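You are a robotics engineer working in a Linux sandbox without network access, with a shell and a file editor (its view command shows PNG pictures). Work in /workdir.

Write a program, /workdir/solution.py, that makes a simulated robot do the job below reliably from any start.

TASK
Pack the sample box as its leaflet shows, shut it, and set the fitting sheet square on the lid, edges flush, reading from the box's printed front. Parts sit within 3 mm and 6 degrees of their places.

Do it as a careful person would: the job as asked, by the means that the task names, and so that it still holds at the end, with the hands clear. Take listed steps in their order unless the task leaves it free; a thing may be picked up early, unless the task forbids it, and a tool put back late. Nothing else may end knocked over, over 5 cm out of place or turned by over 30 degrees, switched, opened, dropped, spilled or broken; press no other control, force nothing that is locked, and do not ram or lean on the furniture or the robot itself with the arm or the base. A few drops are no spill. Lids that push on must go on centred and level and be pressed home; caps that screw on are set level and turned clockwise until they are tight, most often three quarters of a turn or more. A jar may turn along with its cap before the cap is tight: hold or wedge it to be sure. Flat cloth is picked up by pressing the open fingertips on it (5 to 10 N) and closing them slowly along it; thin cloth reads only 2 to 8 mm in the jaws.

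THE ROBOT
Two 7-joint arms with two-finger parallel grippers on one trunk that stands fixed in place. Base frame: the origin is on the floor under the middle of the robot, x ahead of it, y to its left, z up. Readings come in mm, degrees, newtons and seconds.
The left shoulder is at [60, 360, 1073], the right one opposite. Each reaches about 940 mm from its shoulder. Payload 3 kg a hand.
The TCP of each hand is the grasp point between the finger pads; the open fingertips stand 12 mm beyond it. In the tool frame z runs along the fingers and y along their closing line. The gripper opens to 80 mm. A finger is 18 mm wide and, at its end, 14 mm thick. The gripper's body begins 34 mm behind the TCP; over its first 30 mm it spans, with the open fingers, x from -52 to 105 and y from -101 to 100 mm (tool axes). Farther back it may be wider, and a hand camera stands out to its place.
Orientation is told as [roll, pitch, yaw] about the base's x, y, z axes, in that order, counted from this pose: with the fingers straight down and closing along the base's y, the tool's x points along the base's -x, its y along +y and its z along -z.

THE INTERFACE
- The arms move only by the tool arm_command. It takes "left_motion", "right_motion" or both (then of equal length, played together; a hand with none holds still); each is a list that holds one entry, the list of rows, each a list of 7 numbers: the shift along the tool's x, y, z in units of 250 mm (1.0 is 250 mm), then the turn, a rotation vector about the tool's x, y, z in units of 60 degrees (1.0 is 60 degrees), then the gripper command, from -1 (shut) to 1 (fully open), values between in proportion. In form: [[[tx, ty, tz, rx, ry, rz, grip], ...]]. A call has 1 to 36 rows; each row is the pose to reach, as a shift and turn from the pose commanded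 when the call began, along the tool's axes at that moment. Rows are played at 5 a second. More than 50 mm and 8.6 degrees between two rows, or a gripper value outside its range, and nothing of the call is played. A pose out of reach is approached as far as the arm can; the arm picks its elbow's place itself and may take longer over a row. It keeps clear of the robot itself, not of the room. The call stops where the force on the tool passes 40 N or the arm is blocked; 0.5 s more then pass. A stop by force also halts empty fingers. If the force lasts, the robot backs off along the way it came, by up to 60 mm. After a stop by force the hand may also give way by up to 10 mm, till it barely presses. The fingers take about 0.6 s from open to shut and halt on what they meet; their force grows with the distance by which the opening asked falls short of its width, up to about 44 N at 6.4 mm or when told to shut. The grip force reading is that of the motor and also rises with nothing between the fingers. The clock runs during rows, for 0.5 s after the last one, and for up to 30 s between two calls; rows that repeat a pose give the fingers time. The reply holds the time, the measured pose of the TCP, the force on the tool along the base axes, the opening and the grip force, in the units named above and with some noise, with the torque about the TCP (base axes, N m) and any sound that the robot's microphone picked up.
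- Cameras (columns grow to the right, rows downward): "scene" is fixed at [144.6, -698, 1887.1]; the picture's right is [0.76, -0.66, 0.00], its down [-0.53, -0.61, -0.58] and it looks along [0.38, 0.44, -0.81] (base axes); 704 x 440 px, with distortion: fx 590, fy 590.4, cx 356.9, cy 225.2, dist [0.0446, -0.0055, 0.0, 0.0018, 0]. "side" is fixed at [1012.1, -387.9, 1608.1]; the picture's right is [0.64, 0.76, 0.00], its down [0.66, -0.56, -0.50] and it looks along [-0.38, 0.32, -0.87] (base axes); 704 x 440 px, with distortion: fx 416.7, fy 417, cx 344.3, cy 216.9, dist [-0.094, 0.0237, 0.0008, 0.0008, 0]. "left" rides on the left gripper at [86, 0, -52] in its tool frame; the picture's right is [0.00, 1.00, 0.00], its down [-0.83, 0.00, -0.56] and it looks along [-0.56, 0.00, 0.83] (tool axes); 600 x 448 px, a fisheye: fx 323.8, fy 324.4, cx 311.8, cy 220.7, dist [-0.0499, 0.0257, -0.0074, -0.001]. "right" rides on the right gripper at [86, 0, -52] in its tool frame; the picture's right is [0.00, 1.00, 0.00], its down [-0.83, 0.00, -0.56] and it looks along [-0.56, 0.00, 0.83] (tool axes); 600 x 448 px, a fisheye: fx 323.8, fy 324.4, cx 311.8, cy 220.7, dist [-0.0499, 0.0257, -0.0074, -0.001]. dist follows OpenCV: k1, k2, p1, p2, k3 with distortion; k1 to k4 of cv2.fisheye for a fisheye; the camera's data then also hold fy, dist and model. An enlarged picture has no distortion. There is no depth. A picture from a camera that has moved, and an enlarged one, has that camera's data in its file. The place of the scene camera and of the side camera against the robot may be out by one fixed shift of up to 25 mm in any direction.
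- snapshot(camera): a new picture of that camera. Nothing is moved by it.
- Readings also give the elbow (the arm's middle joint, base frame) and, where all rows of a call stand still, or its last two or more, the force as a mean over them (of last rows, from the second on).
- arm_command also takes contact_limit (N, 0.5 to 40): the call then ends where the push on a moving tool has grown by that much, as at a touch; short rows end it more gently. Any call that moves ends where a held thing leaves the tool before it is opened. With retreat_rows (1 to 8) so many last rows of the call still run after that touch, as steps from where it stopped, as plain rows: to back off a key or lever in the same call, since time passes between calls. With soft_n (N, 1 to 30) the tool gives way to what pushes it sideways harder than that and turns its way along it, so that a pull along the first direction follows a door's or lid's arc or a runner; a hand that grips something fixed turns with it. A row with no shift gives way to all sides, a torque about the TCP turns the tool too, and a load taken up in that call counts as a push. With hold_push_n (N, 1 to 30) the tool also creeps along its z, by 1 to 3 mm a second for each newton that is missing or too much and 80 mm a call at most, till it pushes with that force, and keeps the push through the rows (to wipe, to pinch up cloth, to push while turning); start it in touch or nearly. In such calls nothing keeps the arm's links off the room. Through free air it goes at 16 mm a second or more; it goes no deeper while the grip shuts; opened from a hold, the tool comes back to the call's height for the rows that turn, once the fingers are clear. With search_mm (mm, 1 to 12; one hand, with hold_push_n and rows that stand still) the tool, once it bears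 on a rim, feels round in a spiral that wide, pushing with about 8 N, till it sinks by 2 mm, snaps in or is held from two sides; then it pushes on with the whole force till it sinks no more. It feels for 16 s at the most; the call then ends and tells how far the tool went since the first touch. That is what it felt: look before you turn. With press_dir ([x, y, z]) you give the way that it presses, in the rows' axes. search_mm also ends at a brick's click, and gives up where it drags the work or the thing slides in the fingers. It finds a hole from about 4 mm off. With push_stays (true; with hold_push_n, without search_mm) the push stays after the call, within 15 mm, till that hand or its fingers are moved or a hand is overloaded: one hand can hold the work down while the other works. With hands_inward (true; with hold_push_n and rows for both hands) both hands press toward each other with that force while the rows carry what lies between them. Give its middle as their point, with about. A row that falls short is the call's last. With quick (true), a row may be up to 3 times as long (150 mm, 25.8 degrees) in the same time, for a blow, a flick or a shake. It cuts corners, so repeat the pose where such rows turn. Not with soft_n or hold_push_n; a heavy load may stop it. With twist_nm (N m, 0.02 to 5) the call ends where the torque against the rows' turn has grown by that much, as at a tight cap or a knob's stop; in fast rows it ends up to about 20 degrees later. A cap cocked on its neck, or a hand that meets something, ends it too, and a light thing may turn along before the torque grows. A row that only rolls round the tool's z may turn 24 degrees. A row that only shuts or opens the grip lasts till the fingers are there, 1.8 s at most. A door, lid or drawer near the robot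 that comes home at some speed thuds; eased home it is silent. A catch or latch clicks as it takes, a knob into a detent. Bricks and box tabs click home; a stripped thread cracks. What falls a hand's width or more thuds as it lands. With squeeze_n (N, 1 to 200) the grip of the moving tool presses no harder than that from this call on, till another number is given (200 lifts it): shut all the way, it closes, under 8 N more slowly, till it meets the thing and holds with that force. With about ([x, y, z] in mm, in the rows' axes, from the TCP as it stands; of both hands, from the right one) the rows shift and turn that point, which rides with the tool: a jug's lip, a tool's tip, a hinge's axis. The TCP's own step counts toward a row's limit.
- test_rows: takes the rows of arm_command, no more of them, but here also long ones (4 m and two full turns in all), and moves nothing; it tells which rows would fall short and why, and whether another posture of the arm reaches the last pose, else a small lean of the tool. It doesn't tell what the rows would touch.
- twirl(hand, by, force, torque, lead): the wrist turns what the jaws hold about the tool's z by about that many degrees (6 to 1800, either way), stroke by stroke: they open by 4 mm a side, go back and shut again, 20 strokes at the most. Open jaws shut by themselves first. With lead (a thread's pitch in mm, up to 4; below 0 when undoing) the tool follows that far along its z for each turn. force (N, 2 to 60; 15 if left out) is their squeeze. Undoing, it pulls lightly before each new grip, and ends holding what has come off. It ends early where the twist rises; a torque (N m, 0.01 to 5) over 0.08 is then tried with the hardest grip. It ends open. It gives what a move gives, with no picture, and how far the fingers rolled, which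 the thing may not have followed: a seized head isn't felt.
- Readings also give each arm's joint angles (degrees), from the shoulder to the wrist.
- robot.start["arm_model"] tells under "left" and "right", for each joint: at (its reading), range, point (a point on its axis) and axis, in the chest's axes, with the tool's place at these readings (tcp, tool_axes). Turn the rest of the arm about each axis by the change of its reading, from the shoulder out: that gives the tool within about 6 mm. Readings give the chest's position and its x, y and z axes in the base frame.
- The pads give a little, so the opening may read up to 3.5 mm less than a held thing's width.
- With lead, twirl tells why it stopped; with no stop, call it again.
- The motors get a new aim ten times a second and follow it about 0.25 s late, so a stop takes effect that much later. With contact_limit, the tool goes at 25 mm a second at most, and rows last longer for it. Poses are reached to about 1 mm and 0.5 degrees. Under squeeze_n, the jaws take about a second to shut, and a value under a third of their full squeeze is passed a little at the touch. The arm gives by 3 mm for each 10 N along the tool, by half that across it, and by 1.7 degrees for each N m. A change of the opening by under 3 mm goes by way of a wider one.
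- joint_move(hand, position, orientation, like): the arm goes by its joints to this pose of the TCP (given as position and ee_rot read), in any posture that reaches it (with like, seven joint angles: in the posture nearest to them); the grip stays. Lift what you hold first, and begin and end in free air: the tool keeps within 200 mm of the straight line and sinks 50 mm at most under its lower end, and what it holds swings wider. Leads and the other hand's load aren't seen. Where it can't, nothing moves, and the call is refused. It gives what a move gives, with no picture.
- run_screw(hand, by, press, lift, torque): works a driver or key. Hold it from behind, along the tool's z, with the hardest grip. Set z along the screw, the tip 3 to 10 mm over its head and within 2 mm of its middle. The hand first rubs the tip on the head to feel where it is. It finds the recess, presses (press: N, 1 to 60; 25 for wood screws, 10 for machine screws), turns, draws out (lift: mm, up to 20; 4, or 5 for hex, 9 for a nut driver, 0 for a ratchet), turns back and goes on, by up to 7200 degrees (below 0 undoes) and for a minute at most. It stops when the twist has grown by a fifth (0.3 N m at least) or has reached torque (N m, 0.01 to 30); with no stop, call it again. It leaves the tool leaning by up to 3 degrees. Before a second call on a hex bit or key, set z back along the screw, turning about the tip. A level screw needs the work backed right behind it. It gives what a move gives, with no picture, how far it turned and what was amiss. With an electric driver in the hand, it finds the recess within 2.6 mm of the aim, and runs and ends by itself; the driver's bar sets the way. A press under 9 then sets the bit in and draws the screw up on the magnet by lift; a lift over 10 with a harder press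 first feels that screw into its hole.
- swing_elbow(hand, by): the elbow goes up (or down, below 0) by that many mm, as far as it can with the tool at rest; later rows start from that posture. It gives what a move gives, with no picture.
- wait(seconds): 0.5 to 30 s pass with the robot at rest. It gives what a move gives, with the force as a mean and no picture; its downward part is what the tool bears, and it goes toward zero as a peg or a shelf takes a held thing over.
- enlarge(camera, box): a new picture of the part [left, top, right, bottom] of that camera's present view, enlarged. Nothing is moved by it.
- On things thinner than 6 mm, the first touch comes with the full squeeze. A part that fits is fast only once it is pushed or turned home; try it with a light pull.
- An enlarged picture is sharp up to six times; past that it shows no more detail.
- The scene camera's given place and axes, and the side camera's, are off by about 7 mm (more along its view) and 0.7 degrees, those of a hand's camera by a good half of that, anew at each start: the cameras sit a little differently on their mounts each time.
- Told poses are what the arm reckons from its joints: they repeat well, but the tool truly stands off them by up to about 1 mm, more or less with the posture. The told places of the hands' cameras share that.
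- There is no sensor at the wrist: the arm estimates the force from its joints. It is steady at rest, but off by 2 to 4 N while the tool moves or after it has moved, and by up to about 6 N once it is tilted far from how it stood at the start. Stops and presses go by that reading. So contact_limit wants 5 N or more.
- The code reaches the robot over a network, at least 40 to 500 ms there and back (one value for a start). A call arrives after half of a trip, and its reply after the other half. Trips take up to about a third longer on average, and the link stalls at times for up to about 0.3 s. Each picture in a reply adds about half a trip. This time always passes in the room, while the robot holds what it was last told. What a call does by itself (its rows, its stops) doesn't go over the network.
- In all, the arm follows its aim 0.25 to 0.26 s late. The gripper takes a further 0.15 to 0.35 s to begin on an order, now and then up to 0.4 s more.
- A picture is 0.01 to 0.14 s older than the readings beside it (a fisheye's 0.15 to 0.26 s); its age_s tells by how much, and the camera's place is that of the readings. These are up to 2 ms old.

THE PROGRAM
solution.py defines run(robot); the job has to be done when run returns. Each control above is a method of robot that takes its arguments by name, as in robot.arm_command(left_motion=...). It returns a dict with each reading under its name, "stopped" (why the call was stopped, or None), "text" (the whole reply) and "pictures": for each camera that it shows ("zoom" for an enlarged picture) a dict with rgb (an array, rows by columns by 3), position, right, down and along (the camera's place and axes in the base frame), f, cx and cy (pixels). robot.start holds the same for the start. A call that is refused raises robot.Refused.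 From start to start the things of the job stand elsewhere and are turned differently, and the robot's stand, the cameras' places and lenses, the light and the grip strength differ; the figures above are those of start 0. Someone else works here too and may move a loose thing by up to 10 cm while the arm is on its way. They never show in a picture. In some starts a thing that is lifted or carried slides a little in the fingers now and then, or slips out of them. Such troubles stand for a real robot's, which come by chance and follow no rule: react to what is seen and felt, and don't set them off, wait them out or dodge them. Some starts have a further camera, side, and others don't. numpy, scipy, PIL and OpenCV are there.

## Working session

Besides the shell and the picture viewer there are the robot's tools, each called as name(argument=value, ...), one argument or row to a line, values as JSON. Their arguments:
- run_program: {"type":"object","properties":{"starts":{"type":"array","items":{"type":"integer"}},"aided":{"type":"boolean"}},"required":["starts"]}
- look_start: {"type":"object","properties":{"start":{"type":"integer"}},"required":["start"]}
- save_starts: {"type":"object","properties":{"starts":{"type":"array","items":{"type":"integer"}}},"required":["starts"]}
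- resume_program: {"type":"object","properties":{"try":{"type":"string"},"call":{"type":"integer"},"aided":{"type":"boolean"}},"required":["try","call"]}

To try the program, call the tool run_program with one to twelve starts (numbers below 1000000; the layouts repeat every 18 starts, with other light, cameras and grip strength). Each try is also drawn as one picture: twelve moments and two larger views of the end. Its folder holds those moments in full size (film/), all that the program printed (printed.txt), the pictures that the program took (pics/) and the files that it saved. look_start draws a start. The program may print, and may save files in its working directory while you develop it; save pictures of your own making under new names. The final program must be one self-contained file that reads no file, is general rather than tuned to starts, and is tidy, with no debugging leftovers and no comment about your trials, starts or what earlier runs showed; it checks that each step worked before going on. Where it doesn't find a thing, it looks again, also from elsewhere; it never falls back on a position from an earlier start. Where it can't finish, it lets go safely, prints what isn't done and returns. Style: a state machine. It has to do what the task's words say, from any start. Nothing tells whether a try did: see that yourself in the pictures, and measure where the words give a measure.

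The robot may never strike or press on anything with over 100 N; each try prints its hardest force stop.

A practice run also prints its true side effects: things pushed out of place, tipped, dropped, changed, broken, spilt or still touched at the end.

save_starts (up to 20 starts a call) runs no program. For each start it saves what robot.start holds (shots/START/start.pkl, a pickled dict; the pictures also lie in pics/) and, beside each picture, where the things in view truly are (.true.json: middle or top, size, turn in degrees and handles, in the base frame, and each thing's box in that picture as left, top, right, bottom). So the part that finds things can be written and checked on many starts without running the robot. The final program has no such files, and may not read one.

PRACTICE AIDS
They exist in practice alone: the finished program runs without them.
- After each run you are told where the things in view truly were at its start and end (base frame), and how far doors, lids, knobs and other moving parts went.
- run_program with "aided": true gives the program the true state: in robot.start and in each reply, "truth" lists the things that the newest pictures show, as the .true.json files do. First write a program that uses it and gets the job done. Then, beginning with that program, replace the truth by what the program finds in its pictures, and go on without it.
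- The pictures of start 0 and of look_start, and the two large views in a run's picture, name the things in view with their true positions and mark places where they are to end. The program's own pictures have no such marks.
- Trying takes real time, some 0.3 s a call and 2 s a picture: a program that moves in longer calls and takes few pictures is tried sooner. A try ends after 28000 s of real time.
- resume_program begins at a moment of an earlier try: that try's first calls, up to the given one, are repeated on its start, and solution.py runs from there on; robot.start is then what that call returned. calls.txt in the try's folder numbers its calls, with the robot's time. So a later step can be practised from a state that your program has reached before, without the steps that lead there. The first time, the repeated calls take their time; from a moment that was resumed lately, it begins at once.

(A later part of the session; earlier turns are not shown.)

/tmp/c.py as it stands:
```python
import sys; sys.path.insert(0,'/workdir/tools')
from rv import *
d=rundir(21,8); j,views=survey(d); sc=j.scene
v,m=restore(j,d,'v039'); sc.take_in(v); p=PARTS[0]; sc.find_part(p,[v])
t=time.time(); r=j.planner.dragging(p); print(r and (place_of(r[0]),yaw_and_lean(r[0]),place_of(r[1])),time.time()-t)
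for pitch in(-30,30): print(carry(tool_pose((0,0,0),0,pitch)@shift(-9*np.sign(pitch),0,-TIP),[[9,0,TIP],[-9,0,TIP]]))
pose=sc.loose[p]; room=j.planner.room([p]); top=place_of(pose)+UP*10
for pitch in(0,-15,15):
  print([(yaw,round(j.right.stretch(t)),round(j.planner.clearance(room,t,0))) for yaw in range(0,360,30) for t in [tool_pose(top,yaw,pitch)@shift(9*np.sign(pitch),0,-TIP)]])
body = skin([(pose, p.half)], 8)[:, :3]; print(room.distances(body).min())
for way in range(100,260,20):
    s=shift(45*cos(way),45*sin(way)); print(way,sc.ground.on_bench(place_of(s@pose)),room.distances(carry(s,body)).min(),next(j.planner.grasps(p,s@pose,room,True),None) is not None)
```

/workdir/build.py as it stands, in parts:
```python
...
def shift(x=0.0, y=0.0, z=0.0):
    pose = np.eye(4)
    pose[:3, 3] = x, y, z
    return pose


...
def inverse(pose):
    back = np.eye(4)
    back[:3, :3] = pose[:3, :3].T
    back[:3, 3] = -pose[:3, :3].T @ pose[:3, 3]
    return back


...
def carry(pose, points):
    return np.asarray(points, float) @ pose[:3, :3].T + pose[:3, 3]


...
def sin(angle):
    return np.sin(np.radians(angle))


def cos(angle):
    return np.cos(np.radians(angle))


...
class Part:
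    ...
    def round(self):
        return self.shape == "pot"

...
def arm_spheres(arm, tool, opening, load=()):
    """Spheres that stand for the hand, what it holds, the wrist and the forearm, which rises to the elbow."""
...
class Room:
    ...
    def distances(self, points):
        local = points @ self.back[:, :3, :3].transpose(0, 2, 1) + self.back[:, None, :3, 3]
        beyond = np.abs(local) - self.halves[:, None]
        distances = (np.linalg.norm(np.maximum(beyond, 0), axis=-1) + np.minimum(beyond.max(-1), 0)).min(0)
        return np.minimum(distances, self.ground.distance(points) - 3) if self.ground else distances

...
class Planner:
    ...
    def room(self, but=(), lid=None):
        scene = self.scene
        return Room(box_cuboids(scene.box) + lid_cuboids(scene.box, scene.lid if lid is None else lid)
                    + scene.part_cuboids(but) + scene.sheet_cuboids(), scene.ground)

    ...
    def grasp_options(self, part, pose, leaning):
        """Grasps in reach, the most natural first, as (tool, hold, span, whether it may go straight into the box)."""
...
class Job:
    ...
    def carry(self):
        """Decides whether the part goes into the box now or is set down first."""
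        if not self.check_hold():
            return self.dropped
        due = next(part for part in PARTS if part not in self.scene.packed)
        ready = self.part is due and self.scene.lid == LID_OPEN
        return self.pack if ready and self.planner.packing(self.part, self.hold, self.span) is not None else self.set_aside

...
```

```bash
cd /workdir && cat >> /tmp/c.py <<'E'
for L in (65,90):
 for way in range(100,180,20):
    s=shift(L*cos(way),L*sin(way)); o=j.planner.grasp_options(p,s@pose,False); z=''
    for tool,hold,span,pl in o[:3:2]:
        for up in (0,55):
            sp=arm_spheres(j.right,shift(z=up)@tool,36); dd=room.distances(sp[:,:3])-sp[:,3]; k=dd.argmin(); z+=f' {dd[k]:.0f} {carry(inverse(shift(z=up)@tool),sp[k,:3]).round()}'
    print(L,way,room.distances(carry(s,body)).min().round(),z)
E
python3 /tmp/c.py | tail -8
```

```text
65 100 54.0  -8 [-20. -94. -42.] -8 [-20. -94. -42.] -8 [-20.  81. -42.] -8 [-20.  81. -42.]
65 120 31.0  -8 [ -22. -101. -110.] -8 [ -22. -101. -110.] -8 [ -22.  101. -110.] -8 [ -22.  101. -110.]
65 140 12.0  -2 [107.  15. -32.] 4 [ -15. -104. -130.] 4 [  15.  104. -130.] 4 [  15.  104. -130.]
65 160 12.0  -8 [ 96.   5. -32.] 9 [107.  15. -32.] 22 [ -22.  101. -110.] 22 [ -22.  101. -110.]
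90 100 55.0  -8 [-20. -94. -42.] -8 [-20. -94. -42.] -8 [-20.  81. -42.] -8 [-20.  81. -42.]
90 120 24.0  -8 [   5. -104. -130.] -8 [   5. -104. -130.] -8 [ -15.  104. -130.] -8 [ -15.  104. -130.]
90 140 -3.0  6 [107.  15. -32.] 22 [107.  15. -32.] 22 [   0.  101. -110.] 22 [   0.  101. -110.]
90 160 1.0  -8 [107. -15. -32.] -2 [107.  15. -32.] 28 [ 75. -15. -32.] 40 [  15.  104. -130.]
```

run_program(
  starts=[2,0,1,3],
  aided=true,
)

```text
start 2: the program ran to its end; ended at 612 s after 454 calls; force stops 0; side effects: sb small was dropped, not set down; sb medium was dropped, not set down; picture: runs/023_start2/film.png
truly, at the start (base frame, mm): white sample box middle [643.0, -8.0, 759.0], turned -98.0 degrees; sample rail middle [800.0, -215.0, 740.0], turned -48.0 degrees; large show block middle [669.0, -236.0, 743.0], turned -90.0 degrees; medium show block middle [574.0, -249.0, 741.0], turned 75.0 degrees; small show block middle [673.0, -314.0, 740.0], turned -111.0 degrees; yellow grease pot middle [486.0, 23.0, 744.0], turned 130.0 degrees; white cap pot middle [467.0, -138.0, 743.0], turned -177.0 degrees; orange seal pack middle [563.0, -176.0, 742.0], turned -110.0 degrees; fitting sheet middle [708.0, 239.0, 765.0], turned -26.0 degrees; blue camera head middle [572.0, -388.0, 779.0], turned -90.0 degrees; green magnet head middle [634.0, -388.0, 781.0], turned -90.0 degrees; red probe head middle [696.0, -388.0, 775.0], turned -90.0 degrees; dock post middle [645.0, -478.0, 775.0], turned -94.0 degrees; tool block middle [665.0, -388.0, 763.0], turned -90.0 degrees; sample box lid middle [788.0, -28.0, 827.0], turned to 150.0 degrees (shut 0.0, open 150.0); yellow nozzle head middle [758.0, -388.0, 776.0], turned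 -90.0 degrees
truly, at the end (base frame, mm): white sample box middle [648.0, -8.0, 759.0], turned -97.0 degrees; sample rail middle [693.0, -15.0, 764.0], turned 83.0 degrees; large show block middle [656.0, 49.0, 767.0], turned -98.0 degrees; medium show block middle [646.0, -21.0, 765.0], turned -97.0 degrees; small show block middle [638.0, -79.0, 764.0], turned 83.0 degrees; yellow grease pot middle [486.0, 23.0, 744.0], turned 130.0 degrees; white cap pot middle [592.0, -63.0, 767.0], turned -87.0 degrees; orange seal pack middle [597.0, -1.0, 770.0], turned -98.0 degrees; fitting sheet middle [708.0, 239.0, 765.0], turned -26.0 degrees; blue camera head middle [572.0, -388.0, 779.0], turned -90.0 degrees; green magnet head middle [634.0, -388.0, 781.0], turned -90.0 degrees; dock post middle [645.0, -478.0, 775.0], turned -94.0 degrees; red probe head middle [696.0, -388.0, 775.0], turned -90.0 degrees; tool block middle [665.0, -388.0, 763.0], turned -90.0 degrees
truly, parts that move: sample box lid turns from 0 (shut) to 150 (open) degrees: 150 at the start, 150 to 150 on the way, 150 at the end
 in box [ 0.64 -0.41 48.02] [0.   0.06 0.11]
   v411 no box
   find yellow pot False v411
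   v411 held w 48.5 d [-0.06  0.    0.02] [-0.03  0.33 -0.  ] 
#411 t=559 withdraw 
   v413 held w 48.5 d [-0.07 -0.06 -0.07] [ 0.01  0.02 -0.02] in box [ 1.01 -0.56 64.53] [-0.42 -0.33 -0.27]
#413 t=561 pack orange pack
   v415 held w 48.5 d [ 0.19  0.02 -0.06] [-0.05 -0.15  0.01] in box [ 0.06 -0.41 47.81] [ 0.12 -0.04 -0.22]
   v418 no box
   v418 held w 48.5 d [-0.14  0.02  0.12] [ 0.01  0.27 -0.03] 
#418 t=566 withdraw 
   v420 held w 48.5 d [-0.07 -0.03 -0.07] [ 0.02 -0.01 -0.04] in box [ 0.44 -0.11 64.08] [-0.49 -0.25  0.27]
#420 t=568 pack orange pack
   v422 held w 48.5 d [ 0.13  0.05 -0.08] [ 0.   -0.   -0.05] in box [ 0.07  0.39 47.59] [-0.08 -0.02 -0.15]
   v425 no box
   v425 held w 48.5 d [-0.1   0.03  0.15] [ 0.02  0.27 -0.05] 
#425 t=573 withdraw 
   v427 held w 48.5 d [-0.16 -0.06 -0.11] [ 0.04  0.17 -0.04] in box [-0.2  -0.66 63.83] [-0.5  -0.08 -0.06]
#427 t=576 pack orange pack
   v429 held w 48.5 d [ 0.21  0.04 -0.1 ] [ 0.02 -0.03 -0.05] in box [ 0.66 -0.13 48.15] [-0.07  0.17  0.48]
   v432 no box
   v432 held w 48.5 d [ 0.3   0.03 -0.33] [ 0.05 -0.41 -0.06] 
#432 t=581 withdraw 
   v434 held w 48.5 d [-0.19 -0.04  0.2 ] [ 0.    0.29 -0.02] in box [ 0.68 -0.31 63.58] [-0.13 -0.44 -0.15]
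#434 t=583 pack orange pack
   v436 held w 48.5 d [-0.    0.04  0.01] [-0.02  0.11 -0.03] in box [-0.04 -0.3  48.12] [-0.06  0.12  0.19]
   v439 no box
   v439 held w 48.5 d [ 0.21  0.03 -0.33] [ 0.08 -0.42 -0.08] 
#439 t=588 withdraw 
   v441 held w 48.5 d [-0.15 -0.07  0.28] [-0.02  0.29  0.01] in box [-0.13 -0.45 63.75] [ 0.01 -0.29 -0.18]
#441 t=590 pack orange pack
   v443 held w 48.5 d [-0.    0.02  0.06] [-0.09 -0.    0.04] in box [-0.03 -0.35 48.42] [-0.   -0.19 -0.17]
   v446 no box
   v446 held w 48.1 d [-0.35  0.03  2.75] [-0.09  0.92  0.07] 
#446 t=595 withdraw 
   v448 held w 48.1 d [-0.16 -0.1   0.06] [-0.05  0.19  0.05] in box [-0.34 -0.09 64.02] [-1.08  0.17 -0.22]
#448 t=597 pack orange pack
Stopped: could not get the orange pack into its pocket
  #449 STOP stopped in row 13 (right hand): the force on the tool changed by as much as was asked; the commanded pose now lies on the row's line, as far along as the tool got
  #449 short right [46.17  0.18] joints [-0.9, 49.1, 38.0, 100.9, -40.7, 45.2, -114.3] F [-0.1, -1.7, 0.5] w 48.1
Not done: pack the orange pack, pack the yellow pot, shut the lid, set the sheet on the lid
calls 454 time 611.6 cpu 67

start 0: the program ran to its end; ended at 208 s after 103 calls; force stops 0; side effects: none; picture: runs/023_start0/film.png
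truly, at the start (base frame, mm): white sample box middle [624.0, -48.0, 759.0], turned -92.0 degrees; sample rail middle [833.0, -325.0, 740.0], turned 9.0 degrees; large show block middle [724.0, -248.0, 743.0], turned -82.0 degrees; medium show block middle [773.0, -163.0, 741.0], turned -173.0 degrees; small show block middle [485.0, -372.0, 740.0], turned 119.0 degrees; yellow grease pot middle [659.0, -205.0, 744.0], turned -100.0 degrees; white cap pot middle [721.0, -343.0, 743.0], turned -163.0 degrees; orange seal pack middle [568.0, -279.0, 742.0], turned -103.0 degrees; fitting sheet middle [582.0, 154.0, 765.0], turned 1.0 degrees; blue camera head middle [572.0, -438.0, 779.0], turned -90.0 degrees; sheet rest middle [582.0, 154.0, 747.0], turned -83.0 degrees; green magnet head middle [634.0, -438.0, 781.0], turned -90.0 degrees; sample box lid middle [770.0, -53.0, 827.0], turned to 150.0 degrees (shut 0.0, open 150.0); tool block middle [665.0, -438.0, 763.0], turned -90.0 degrees; red probe head middle [696.0, -438.0, 775.0], turned -90.0 degrees; dock post middle [645.0, -528.0, 775.0], turned -94.0 degrees
truly, at the end (base frame, mm): white sample box middle [629.0, -48.0, 759.0], turned -91.0 degrees; sample rail middle [674.0, -49.0, 764.0], turned 89.0 degrees; large show block middle [724.0, -248.0, 743.0], turned -82.0 degrees; medium show block middle [773.0, -163.0, 741.0], turned -173.0 degrees; small show block middle [628.0, -120.0, 764.0], turned -92.0 degrees; yellow grease pot middle [659.0, -205.0, 744.0], turned -100.0 degrees; white cap pot middle [721.0, -343.0, 743.0], turned -163.0 degrees; orange seal pack middle [568.0, -279.0, 742.0], turned -103.0 degrees; fitting sheet middle [582.0, 154.0, 765.0], turned 1.0 degrees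; blue camera head middle [572.0, -438.0, 779.0], turned -90.0 degrees; green magnet head middle [634.0, -438.0, 781.0], turned -90.0 degrees; red probe head middle [696.0, -438.0, 775.0], turned -90.0 degrees; dock post middle [645.0, -528.0, 775.0], turned -94.0 degrees; tool block middle [665.0, -438.0, 763.0], turned -90.0 degrees
truly, parts that move: sample box lid turns from 0 (shut) to 150 (open) degrees: 150 at the start, 150 to 150 on the way, 150 at the end
.   10.] v024
   find small block [-127. -330.   10.] v024
   find medium block [ 153. -109.   12.] v024
   find large block [ 107. -196.   13.] v024
   find white pot [ 107. -291.   13.] v024
   find orange pack [ -48. -233.   12.] v024
   find yellow pot [  40. -156.   14.] v024
#24 t=42 pick rail
  #27 short right [288.4    0.44] joints [-4.5, 58.8, 26.8, 25.1, -22.8, 98.4, -1.6] F [0.5, 0.9, 1.7] w 35.8
#27 t=62 pick rail
   v030 no box
#30 t=65 close_on  9 [0. 0. 0.] jaws 36.0 out [0. 0. 1.]
   v038 no box
   v038 held w 19.8 d [-0.08 -0.28  0.33] [ 0.03 -0.01  0.11] 
#38 t=76 pack rail
   v040 held w 19.8 d [-0.33 -0.19  0.11] [ 0.01 -0.03  0.02] in box [-0.2   0.64 47.83] [-10.05  -0.13  -0.33]
   v043 held w 19.8 d [-0.01 -0.08  0.03] [ 0.   -0.01  0.01] in box [-0.35  1.84 15.99] [-10.31   0.15   0.13]
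   v046 held w 19.8 d [-0.03  0.03  0.07] [-0.01 -0.04 -0.03] in box [-0.13  0.82  2.88] [-10.19   0.19  -0.29]
   v050 pocket True [-0.43  0.7  -0.1 ] [0.02 0.03 0.18]
Packed the rail.
#50 t=96 pick small block
   v053 no box
#53 t=101 close_on  -61 [-0.  0. -0.] jaws 42.0 out [0. 0. 1.]
   v061 no box
   v061 held w 25.4 d [-0.5  -0.46 -0.18] [ 0.06  0.02 -0.04] 
#61 t=112 pack small block
   v063 held w 25.4 d [ 0.02  0.   -0.05] [ 0.05  0.18 -0.03] in box [-1.67 -0.5  47.36] [  0.82   0.26 179.87]
   v066 held w 25.4 d [ 0.05  0.03 -0.06] [0.04 0.08 0.  ] in box [-0.48  0.48 15.4 ] [ -0.15   0.24 179.88]
   v069 held w 25.4 d [0.05 0.   0.03] [0.03 0.08 0.  ] in box [-0.44 -0.41  6.  ] [  0.07  -0.79 179.85]
   v073 pocket True [ 0.35 -0.28 -0.04] [-0.    0.07  0.09]
Packed the small block.
#73 t=131 raise_lid 
  #78 short left [193.76 105.86] joints [14.4, 63.7, 13.6, 26.2, 2.2, 114.3, 43.4] F [0.2, -0.2, 3.0] w 49.9
   v081 lid 150.0 150.0
#81 t=151 raise_lid 
  #85 short left [192.65 106.13] joints [14.0, 62.8, 14.0, 28.1, 1.9, 113.3, 43.1] F [0.3, 0.3, 0.6] w 49.9
   v088 lid 150.0 150.0
#88 t=168 raise_lid 
  #92 short left [192.69 105.94] joints [13.5, 62.8, 15.4, 28.2, 0.8, 113.3, 43.5] F [0.0, 0.7, 2.3] w 49.9
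   v095 lid 150.1 150.0
#95 t=185 raise_lid 
  #99 short left [192.9  106.24] joints [13.4, 63.0, 16.6, 27.9, -0.5, 113.4, 43.6] F [0.4, 1.5, 2.3] w 49.9
   v102 lid 150.1 150.0
#102 t=203 raise_lid 
Stopped: could not get at what lies under the lid
Not done: pack the medium block, pack the large block, pack the white pot, pack the orange pack, pack the yellow pot, shut the lid, set the sheet on the lid
calls 103 time 207.4 cpu 18

start 1: the program ran to its end; ended at 126 s after 36 calls; force stops 0; side effects: none; picture: runs/023_start1/film.png
truly, at the start (base frame, mm): white sample box middle [684.0, 89.0, 759.0], turned -100.0 degrees; sample rail middle [829.0, -166.0, 740.0], turned 175.0 degrees; large show block middle [767.0, -83.0, 743.0], turned 97.0 degrees; medium show block middle [537.0, -218.0, 741.0], turned -39.0 degrees; small show block middle [673.0, -137.0, 740.0], turned 61.0 degrees; yellow grease pot middle [536.0, -56.0, 744.0], turned 30.0 degrees; white cap pot middle [843.0, -217.0, 743.0], turned 149.0 degrees; orange seal pack middle [620.0, -106.0, 742.0], turned -91.0 degrees; fitting sheet middle [708.0, 332.0, 765.0], turned 11.0 degrees; blue camera head middle [622.0, -288.0, 779.0], turned -90.0 degrees; sheet rest middle [708.0, 332.0, 747.0], turned -73.0 degrees; green magnet head middle [684.0, -288.0, 781.0], turned -90.0 degrees; red probe head middle [746.0, -288.0, 775.0], turned -90.0 degrees; tool block middle [715.0, -288.0, 763.0], turned -90.0 degrees; dock post middle [695.0, -378.0, 775.0], turned -94.0 degrees; sample box lid middle [828.0, 64.0, 827.0], turned to 150.0 degrees (shut 0.0, open 150.0)
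truly, at the end (base frame, mm): white sample box middle [684.0, 89.0, 759.0], turned -100.0 degrees; sample rail middle [829.0, -166.0, 740.0], turned 175.0 degrees; large show block middle [767.0, -83.0, 743.0], turned 97.0 degrees; medium show block middle [537.0, -218.0, 741.0], turned -39.0 degrees; small show block middle [673.0, -137.0, 740.0], turned 61.0 degrees; yellow grease pot middle [536.0, -56.0, 744.0], turned 30.0 degrees; white cap pot middle [843.0, -217.0, 743.0], turned 149.0 degrees; orange seal pack middle [620.0, -106.0, 742.0], turned -91.0 degrees; fitting sheet middle [708.0, 332.0, 765.0], turned 11.0 degrees; blue camera head middle [622.0, -288.0, 779.0], turned -90.0 degrees; green magnet head middle [684.0, -288.0, 781.0], turned -90.0 degrees; dock post middle [695.0, -378.0, 775.0], turned -94.0 degrees; dock beam middle [610.0, -598.0, 747.0], turned -90.0 degrees
truly, parts that move: sample box lid turns from 0 (shut) to 150 (open) degrees: 150 at the start, 150 to 150 on the way, 150 at the end
#0 t=0 survey 
   v024 sheet [-242.92  -20.51  -25.18] [  0.     0.   111.37]
   find rail [ 188. -224.   11.] v024
   find small block [  29. -225.   10.] v024
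   find medium block [ -89. -329.   12.] v024
   find large block [ 112. -154.   14.] v024
   find white pot [ 210. -272.   13.] v024
   find orange pack [ -28. -204.   12.] v024
   find yellow pot [-120. -170.   13.] v024
#24 t=36 search rail
   find rail [ 187. -225.   10.] v027
#27 t=63 search rail
   find rail [ 187. -225.   10.] v029
#29 t=76 search rail
   find rail [ 187. -225.   10.] v031
#31 t=88 search rail
   find rail [ 187. -225.   10.] v033
#33 t=100 search rail
   find rail [ 187. -225.   10.] v035
#35 t=112 search rail
Stopped: could not find the rail where a hand can take it
Not done: pack the rail, pack the small block, pack the medium block, pack the large block, pack the white pot, pack the orange pack, pack the yellow pot, shut the lid, set the sheet on the lid
calls 36 time 126.2 cpu 78

start 3: the program ran to its end; ended at 170 s after 87 calls; force stops 10, the hardest at 50 N; side effects: none; picture: runs/023_start3/film.png
truly, at the start (base frame, mm): white sample box middle [579.0, -33.0, 759.0], turned -92.0 degrees; sample rail middle [772.0, -231.0, 740.0], turned -19.0 degrees; large show block middle [655.0, -207.0, 743.0], turned -68.0 degrees; medium show block middle [628.0, -340.0, 741.0], turned 100.0 degrees; small show block middle [767.0, 10.0, 740.0], turned 89.0 degrees; yellow grease pot middle [482.0, -233.0, 744.0], turned -100.0 degrees; white cap pot middle [507.0, -377.0, 743.0], turned 55.0 degrees; orange seal pack middle [557.0, -210.0, 742.0], turned -161.0 degrees; fitting sheet middle [750.0, 175.0, 765.0], turned -3.0 degrees; blue camera head middle [572.0, -438.0, 779.0], turned -90.0 degrees; green magnet head middle [634.0, -438.0, 781.0], turned -90.0 degrees; red probe head middle [696.0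, -438.0, 775.0], turned -90.0 degrees; tool block middle [665.0, -438.0, 763.0], turned -90.0 degrees; sample box lid middle [725.0, -38.0, 827.0], turned to 150.0 degrees (shut 0.0, open 150.0); sheet rest middle [750.0, 175.0, 747.0], turned -87.0 degrees; yellow nozzle head middle [758.0, -438.0, 776.0], turned -90.0 degrees
truly, at the end (base frame, mm): white sample box middle [582.0, -34.0, 759.0], turned -91.0 degrees; sample rail middle [626.0, -36.0, 764.0], turned 89.0 degrees; large show block middle [655.0, -207.0, 743.0], turned -68.0 degrees; medium show block middle [628.0, -340.0, 741.0], turned 100.0 degrees; small show block middle [767.0, 10.0, 740.0], turned 89.0 degrees; yellow grease pot middle [482.0, -233.0, 744.0], turned -100.0 degrees; white cap pot middle [507.0, -377.0, 743.0], turned 55.0 degrees; orange seal pack middle [557.0, -210.0, 742.0], turned -161.0 degrees; fitting sheet middle [750.0, 175.0, 765.0], turned -3.0 degrees; blue camera head middle [572.0, -438.0, 779.0], turned -90.0 degrees; green magnet head middle [634.0, -438.0, 781.0], turned -90.0 degrees; red probe head middle [696.0, -438.0, 775.0], turned -90.0 degrees; dock post middle [642.0, -528.0, 775.0], turned -93.0 degrees; tool block middle [665.0, -438.0, 763.0], turned -90.0 degrees
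truly, parts that move: sample box lid turns from 0 (shut) to 150 (open) degrees: 150 at the start, 150 to 150 on the way, 150 at the end
32.5, 34.4, -82.0] F [-0.9, -0.3, 3.7] w 47.2
#71 t=148 pick small block
  #73 STOP stopped in row 2 (right hand): the force on the tool passed its limit at 44 N (the readings are from after the stop); the commanded pose is now the measured one
  #73 short right [24.89  3.73] joints [-50.0, 34.2, 33.4, 117.8, -32.7, 33.2, -81.8] F [-1.0, 0.2, 6.6] w 47.2
#73 t=150 pick small block
  #75 STOP stopped in row 2 (right hand): the force on the tool passed its limit at 45 N (the readings are from after the stop); the commanded pose is now the measured one
  #75 short right [24.61  3.34] joints [-49.7, 34.4, 33.2, 117.4, -32.4, 33.7, -82.1] F [-0.7, 1.3, 7.0] w 51.6
#75 t=152 pick small block
  #77 STOP stopped in row 2 (right hand): the force on the tool passed its limit at 44 N (the readings are from after the stop); the commanded pose is now the measured one
  #77 short right [25.51  2.83] joints [-49.6, 34.2, 33.2, 117.2, -31.8, 34.5, -82.7] F [-0.3, 1.4, 8.4] w 46.8
#77 t=155 pick small block
  #79 STOP stopped in row 2 (right hand): the force on the tool passed its limit at 46 N (the readings are from after the stop); the commanded pose is now the measured one
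  #79 short right [24.52  4.16] joints [-49.3, 33.8, 32.5, 118.1, -32.5, 32.4, -81.9] F [-0.8, -0.6, 7.5] w 63.6
#79 t=157 pick small block
  #81 STOP stopped in row 2 (right hand): the force on the tool passed its limit at 46 N (the readings are from after the stop); the commanded pose is now the measured one
  #81 short right [26.41  3.25] joints [-49.1, 34.1, 32.6, 117.2, -31.6, 33.9, -82.4] F [-0.6, 2.2, 5.6] w 51.6
#81 t=160 pick small block
  #83 STOP stopped in row 2 (right hand): the force on the tool passed its limit at 45 N (the readings are from after the stop); the commanded pose is now the measured one
  #83 short right [25.66  3.96] joints [-48.9, 33.9, 32.2, 117.7, -31.9, 32.7, -82.0] F [-1.0, 1.3, 6.4] w 52.0
#83 t=162 pick small block
  #85 STOP stopped in row 2 (right hand): the force on the tool passed its limit at 50 N (the readings are from after the stop); the commanded pose is now the measured one
  #85 short right [26.13  3.72] joints [-49.1, 33.9, 32.3, 117.6, -31.3, 33.0, -82.8] F [-1.1, 1.0, 6.4] w 47.2
#85 t=164 pick small block
Stopped: could not pick up the small block
Not done: pack the small block, pack the medium block, pack the large block, pack the white pot, pack the orange pack, pack the yellow pot, shut the lid, set the sheet on the lid
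calls 87 time 170.1 cpu 36
```

```bash
cd /workdir && sed -n '10,95p' runs/023_start2/printed.txt | cut -c1-150 | sed 's/the force on the tool changed by as much.*//' | grep -v "no box"; grep -n "small\|short\|test" runs/023_start3/printed.txt | cut -c1-220 | head -24
```

```text
#24 t=38 pick rail
#28 t=57 close_on  132 [-0. -0. -0.] jaws 36.0 out [0. 0. 1.]
   find rail False v037
#37 t=69 search rail
   find rail [ 174. -273.   10.] v040
#40 t=76 pick rail
#43 t=85 close_on  137 [ 8. 24.  0.] jaws 31.78346201920131 out [0. 0. 1.]
   v051 held w 20.0 d [ 0.05  0.64 -0.56] [-0.09 -0.09  0.06] 
#51 t=94 set_aside rail
  #52 test: right hand would fall short: row 3, 4, 5 (row 3: the arm is stretched; short by 6.0 mm and 20.0 degrees; another posture of the arm reache
  #53 test: right hand would fall short: row 3, 4, 5 (row 3: the arm is stretched; short by 6.0 mm and 20.0 degrees; another posture of the arm reache
  #54 test: right hand would fall short: row 5 (row 5: the arm is stretched; short by 10.0 mm and 307.0 degrees; another posture of the arm reaches th
  #55 test: right hand would fall short: row 5 (row 5: joint 2, 7 at its end (1 is at the shoulder); short by 2.0 mm and 53.0 degrees; another posture
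   parking [-105. -255.   10.] [ 0.    0.   97.49]
   v058 held w 20.0 d [0.26 0.09 0.42] [-0.03 -4.7   0.02] 
#58 t=104 set_aside rail
   parking [-105. -240.   10.] [  0.     0.   -82.51]
   v061 held w 20.0 d [-0.   -0.2   0.05] [ 0.06 -0.16 -0.03] 
#66 t=121 pick rail
#69 t=128 close_on  89 [ 0.  0. -0.] jaws 36.0 out [0. 0. 1.]
   v077 held w 20.0 d [ 0.43  0.64 -0.03] [-0.07 -0.12  0.09] 
#77 t=137 pack rail
   v079 held w 20.0 d [ 0.13 -0.6   0.01] [ 0.07  0.02 -0.17] in box [-1.13 -0.94 46.43] [  0.52  15.37 179.33]
   v082 held w 20.0 d [ 0.1  -0.06  0.01] [ 0.02  0.02 -0.01] in box [ 0.53  0.83 15.48] [  0.11  16.   179.27]
   v085 held w 20.0 d [ 0.06 -0.07  0.08] [0.02 0.01 0.01] in box [-0.3   0.34  2.71] [ -0.51  15.45 179.27]
   v089 pocket True [-0.43 -0.12  0.01] [ 0.   -0.03  0.07]
Packed the rail.
#89 t=153 pick large block
#92 t=158 close_on  90 [-0. -0. -0.] jaws 60.0 out [0. 0. 1.]
   v100 held w 43.7 d [ 1.01 -0.1  -0.12] [-0.2  -0.38  0.09] 
#100 t=168 set_aside large block
   parking [ 120. -180.   13.] [ 0.   -0.   67.43]
  #102 STOP stopped in row 5 (right hand): the held thing left the tool; the commanded pose is now the measured one
  #102 short right [1.25 0.32] joints [-3.0, 50.4, 19.6, 87.4, -21.5, 46.4, -35.0] F [0.6, -0.1, 0.9] w 0.0
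#102 t=172 dropped 
The large block slipped out of the fingers.
#103 t=173 search large block
   find large block [  64. -211.   13.] v106
#106 t=178 pick large block
#109 t=185 close_on  86 [-0.  0. -0.] jaws 60.0 out [0. 0. 1.]
   v117 held w 43.7 d [-0.85 -0.08 -0.29] [-0.07 -0.19 -0.02] 
#117 t=195 set_aside large block
   parking [ 120. -180.   13.] [-0.   -0.   67.43]
   v120 held w 43.7 d [ 0.05  0.01 -0.04] [-0.04 -0.01 -0.07] 
#125 t=205 pick small block
#128 t=208 close_on  69 [ 0. 48. -0.] jaws 42.0 out [0. 0. 1.]
   v136 held w 25.5 d [ 0.7  -0.07  0.33] [-0.06 -0.01  0.06] 
#136 t=218 set_aside small block
   parking [  60. -270.   10.] [ 0.    0.   97.43]
   v139 held w 25.5 d [-0.15  0.01  0.11] [-0.01 -0.17 -0.01] 
  #140 STOP stopped in row 8 (right hand): 
  #140 short right [0.93 0.44] joints [14.3, 51.4, 4.8, 92.7, -54.0, 68.5, -36.2] F [2.2, -1.5, 2.0] w 25.5
#144 t=227 pick small block
  #145 test: right hand would fall short: row 5, 6 (row 5: joint 7 at its end (1 is at the shoulder); short by 0.0 mm and 11.0 degrees; another postur
  #146 test: right hand would fall short: row 5, 6 (row 5: joint 7 at its end (1 is at the shoulder); short by 0.0 mm and 11.0 degrees; another postur
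  #147 test: right hand would fall short: row 5, 6 (row 5: joint 7 at its end (1 is at the shoulder); short by 0.0 mm and 11.0 degrees; another postur
  #148 test: right hand would fall short: row 5, 6 (row 5: joint 7 at its end (1 is at the shoulder); short by 0.0 mm and 11.0 degrees; another postur
#151 t=235 close_on  270 [-8.  0. -0.] jaws 44.78346201920131 out [0. 0. 1.]
   v159 held w 26.3 d None 
#159 t=245 dropped 
The small block slipped out of the fingers.
#160 t=246 search small block
  #162 heard thud
   find small block [  41. -265.   10.] v163
#163 t=252 pick small block
4:   find small block False v024
21:#48 t=95 search small block
22:   find small block False v051
23:   find small block False v053
24:   find small block False v055
25:   find small block [  45. -491.   10.] v057
26:#57 t=111 search small block
27:   find small block False v059
28:   find small block False v061
29:   find small block False v063
30:   find small block [  56. -487.   10.] v065
31:#65 t=134 pick small block
33:  #67 short right [25.25  0.42] joints [-51.1, 34.1, 35.2, 117.2, -31.4, 37.8, -82.8] F [0.0, 2.7, 3.3] w 46.8
34:#67 t=143 pick small block
36:  #69 short right [25.43  2.24] joints [-51.1, 34.4, 34.9, 117.3, -31.8, 35.5, -82.9] F [0.1, 1.5, 1.6] w 46.8
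37:#69 t=145 pick small block
39:  #71 short right [25.23  2.92] joints [-50.2, 34.4, 33.9, 117.4, -32.5, 34.4, -82.0] F [-0.9, -0.3, 3.7] w 47.2
40:#71 t=148 pick small block
42:  #73 short right [24.89  3.73] joints [-50.0, 34.2, 33.4, 117.8, -32.7, 33.2, -81.8] F [-1.0, 0.2, 6.6] w 47.2
43:#73 t=150 pick small block
45:  #75 short right [24.61  3.34] joints [-49.7, 34.4, 33.2, 117.4, -32.4, 33.7, -82.1] F [-0.7, 1.3, 7.0] w 51.6
46:#75 t=152 pick small block
48:  #77 short right [25.51  2.83] joints [-49.6, 34.2, 33.2, 117.2, -31.8, 34.5, -82.7] F [-0.3, 1.4, 8.4] w 46.8
49:#77 t=155 pick small block
```

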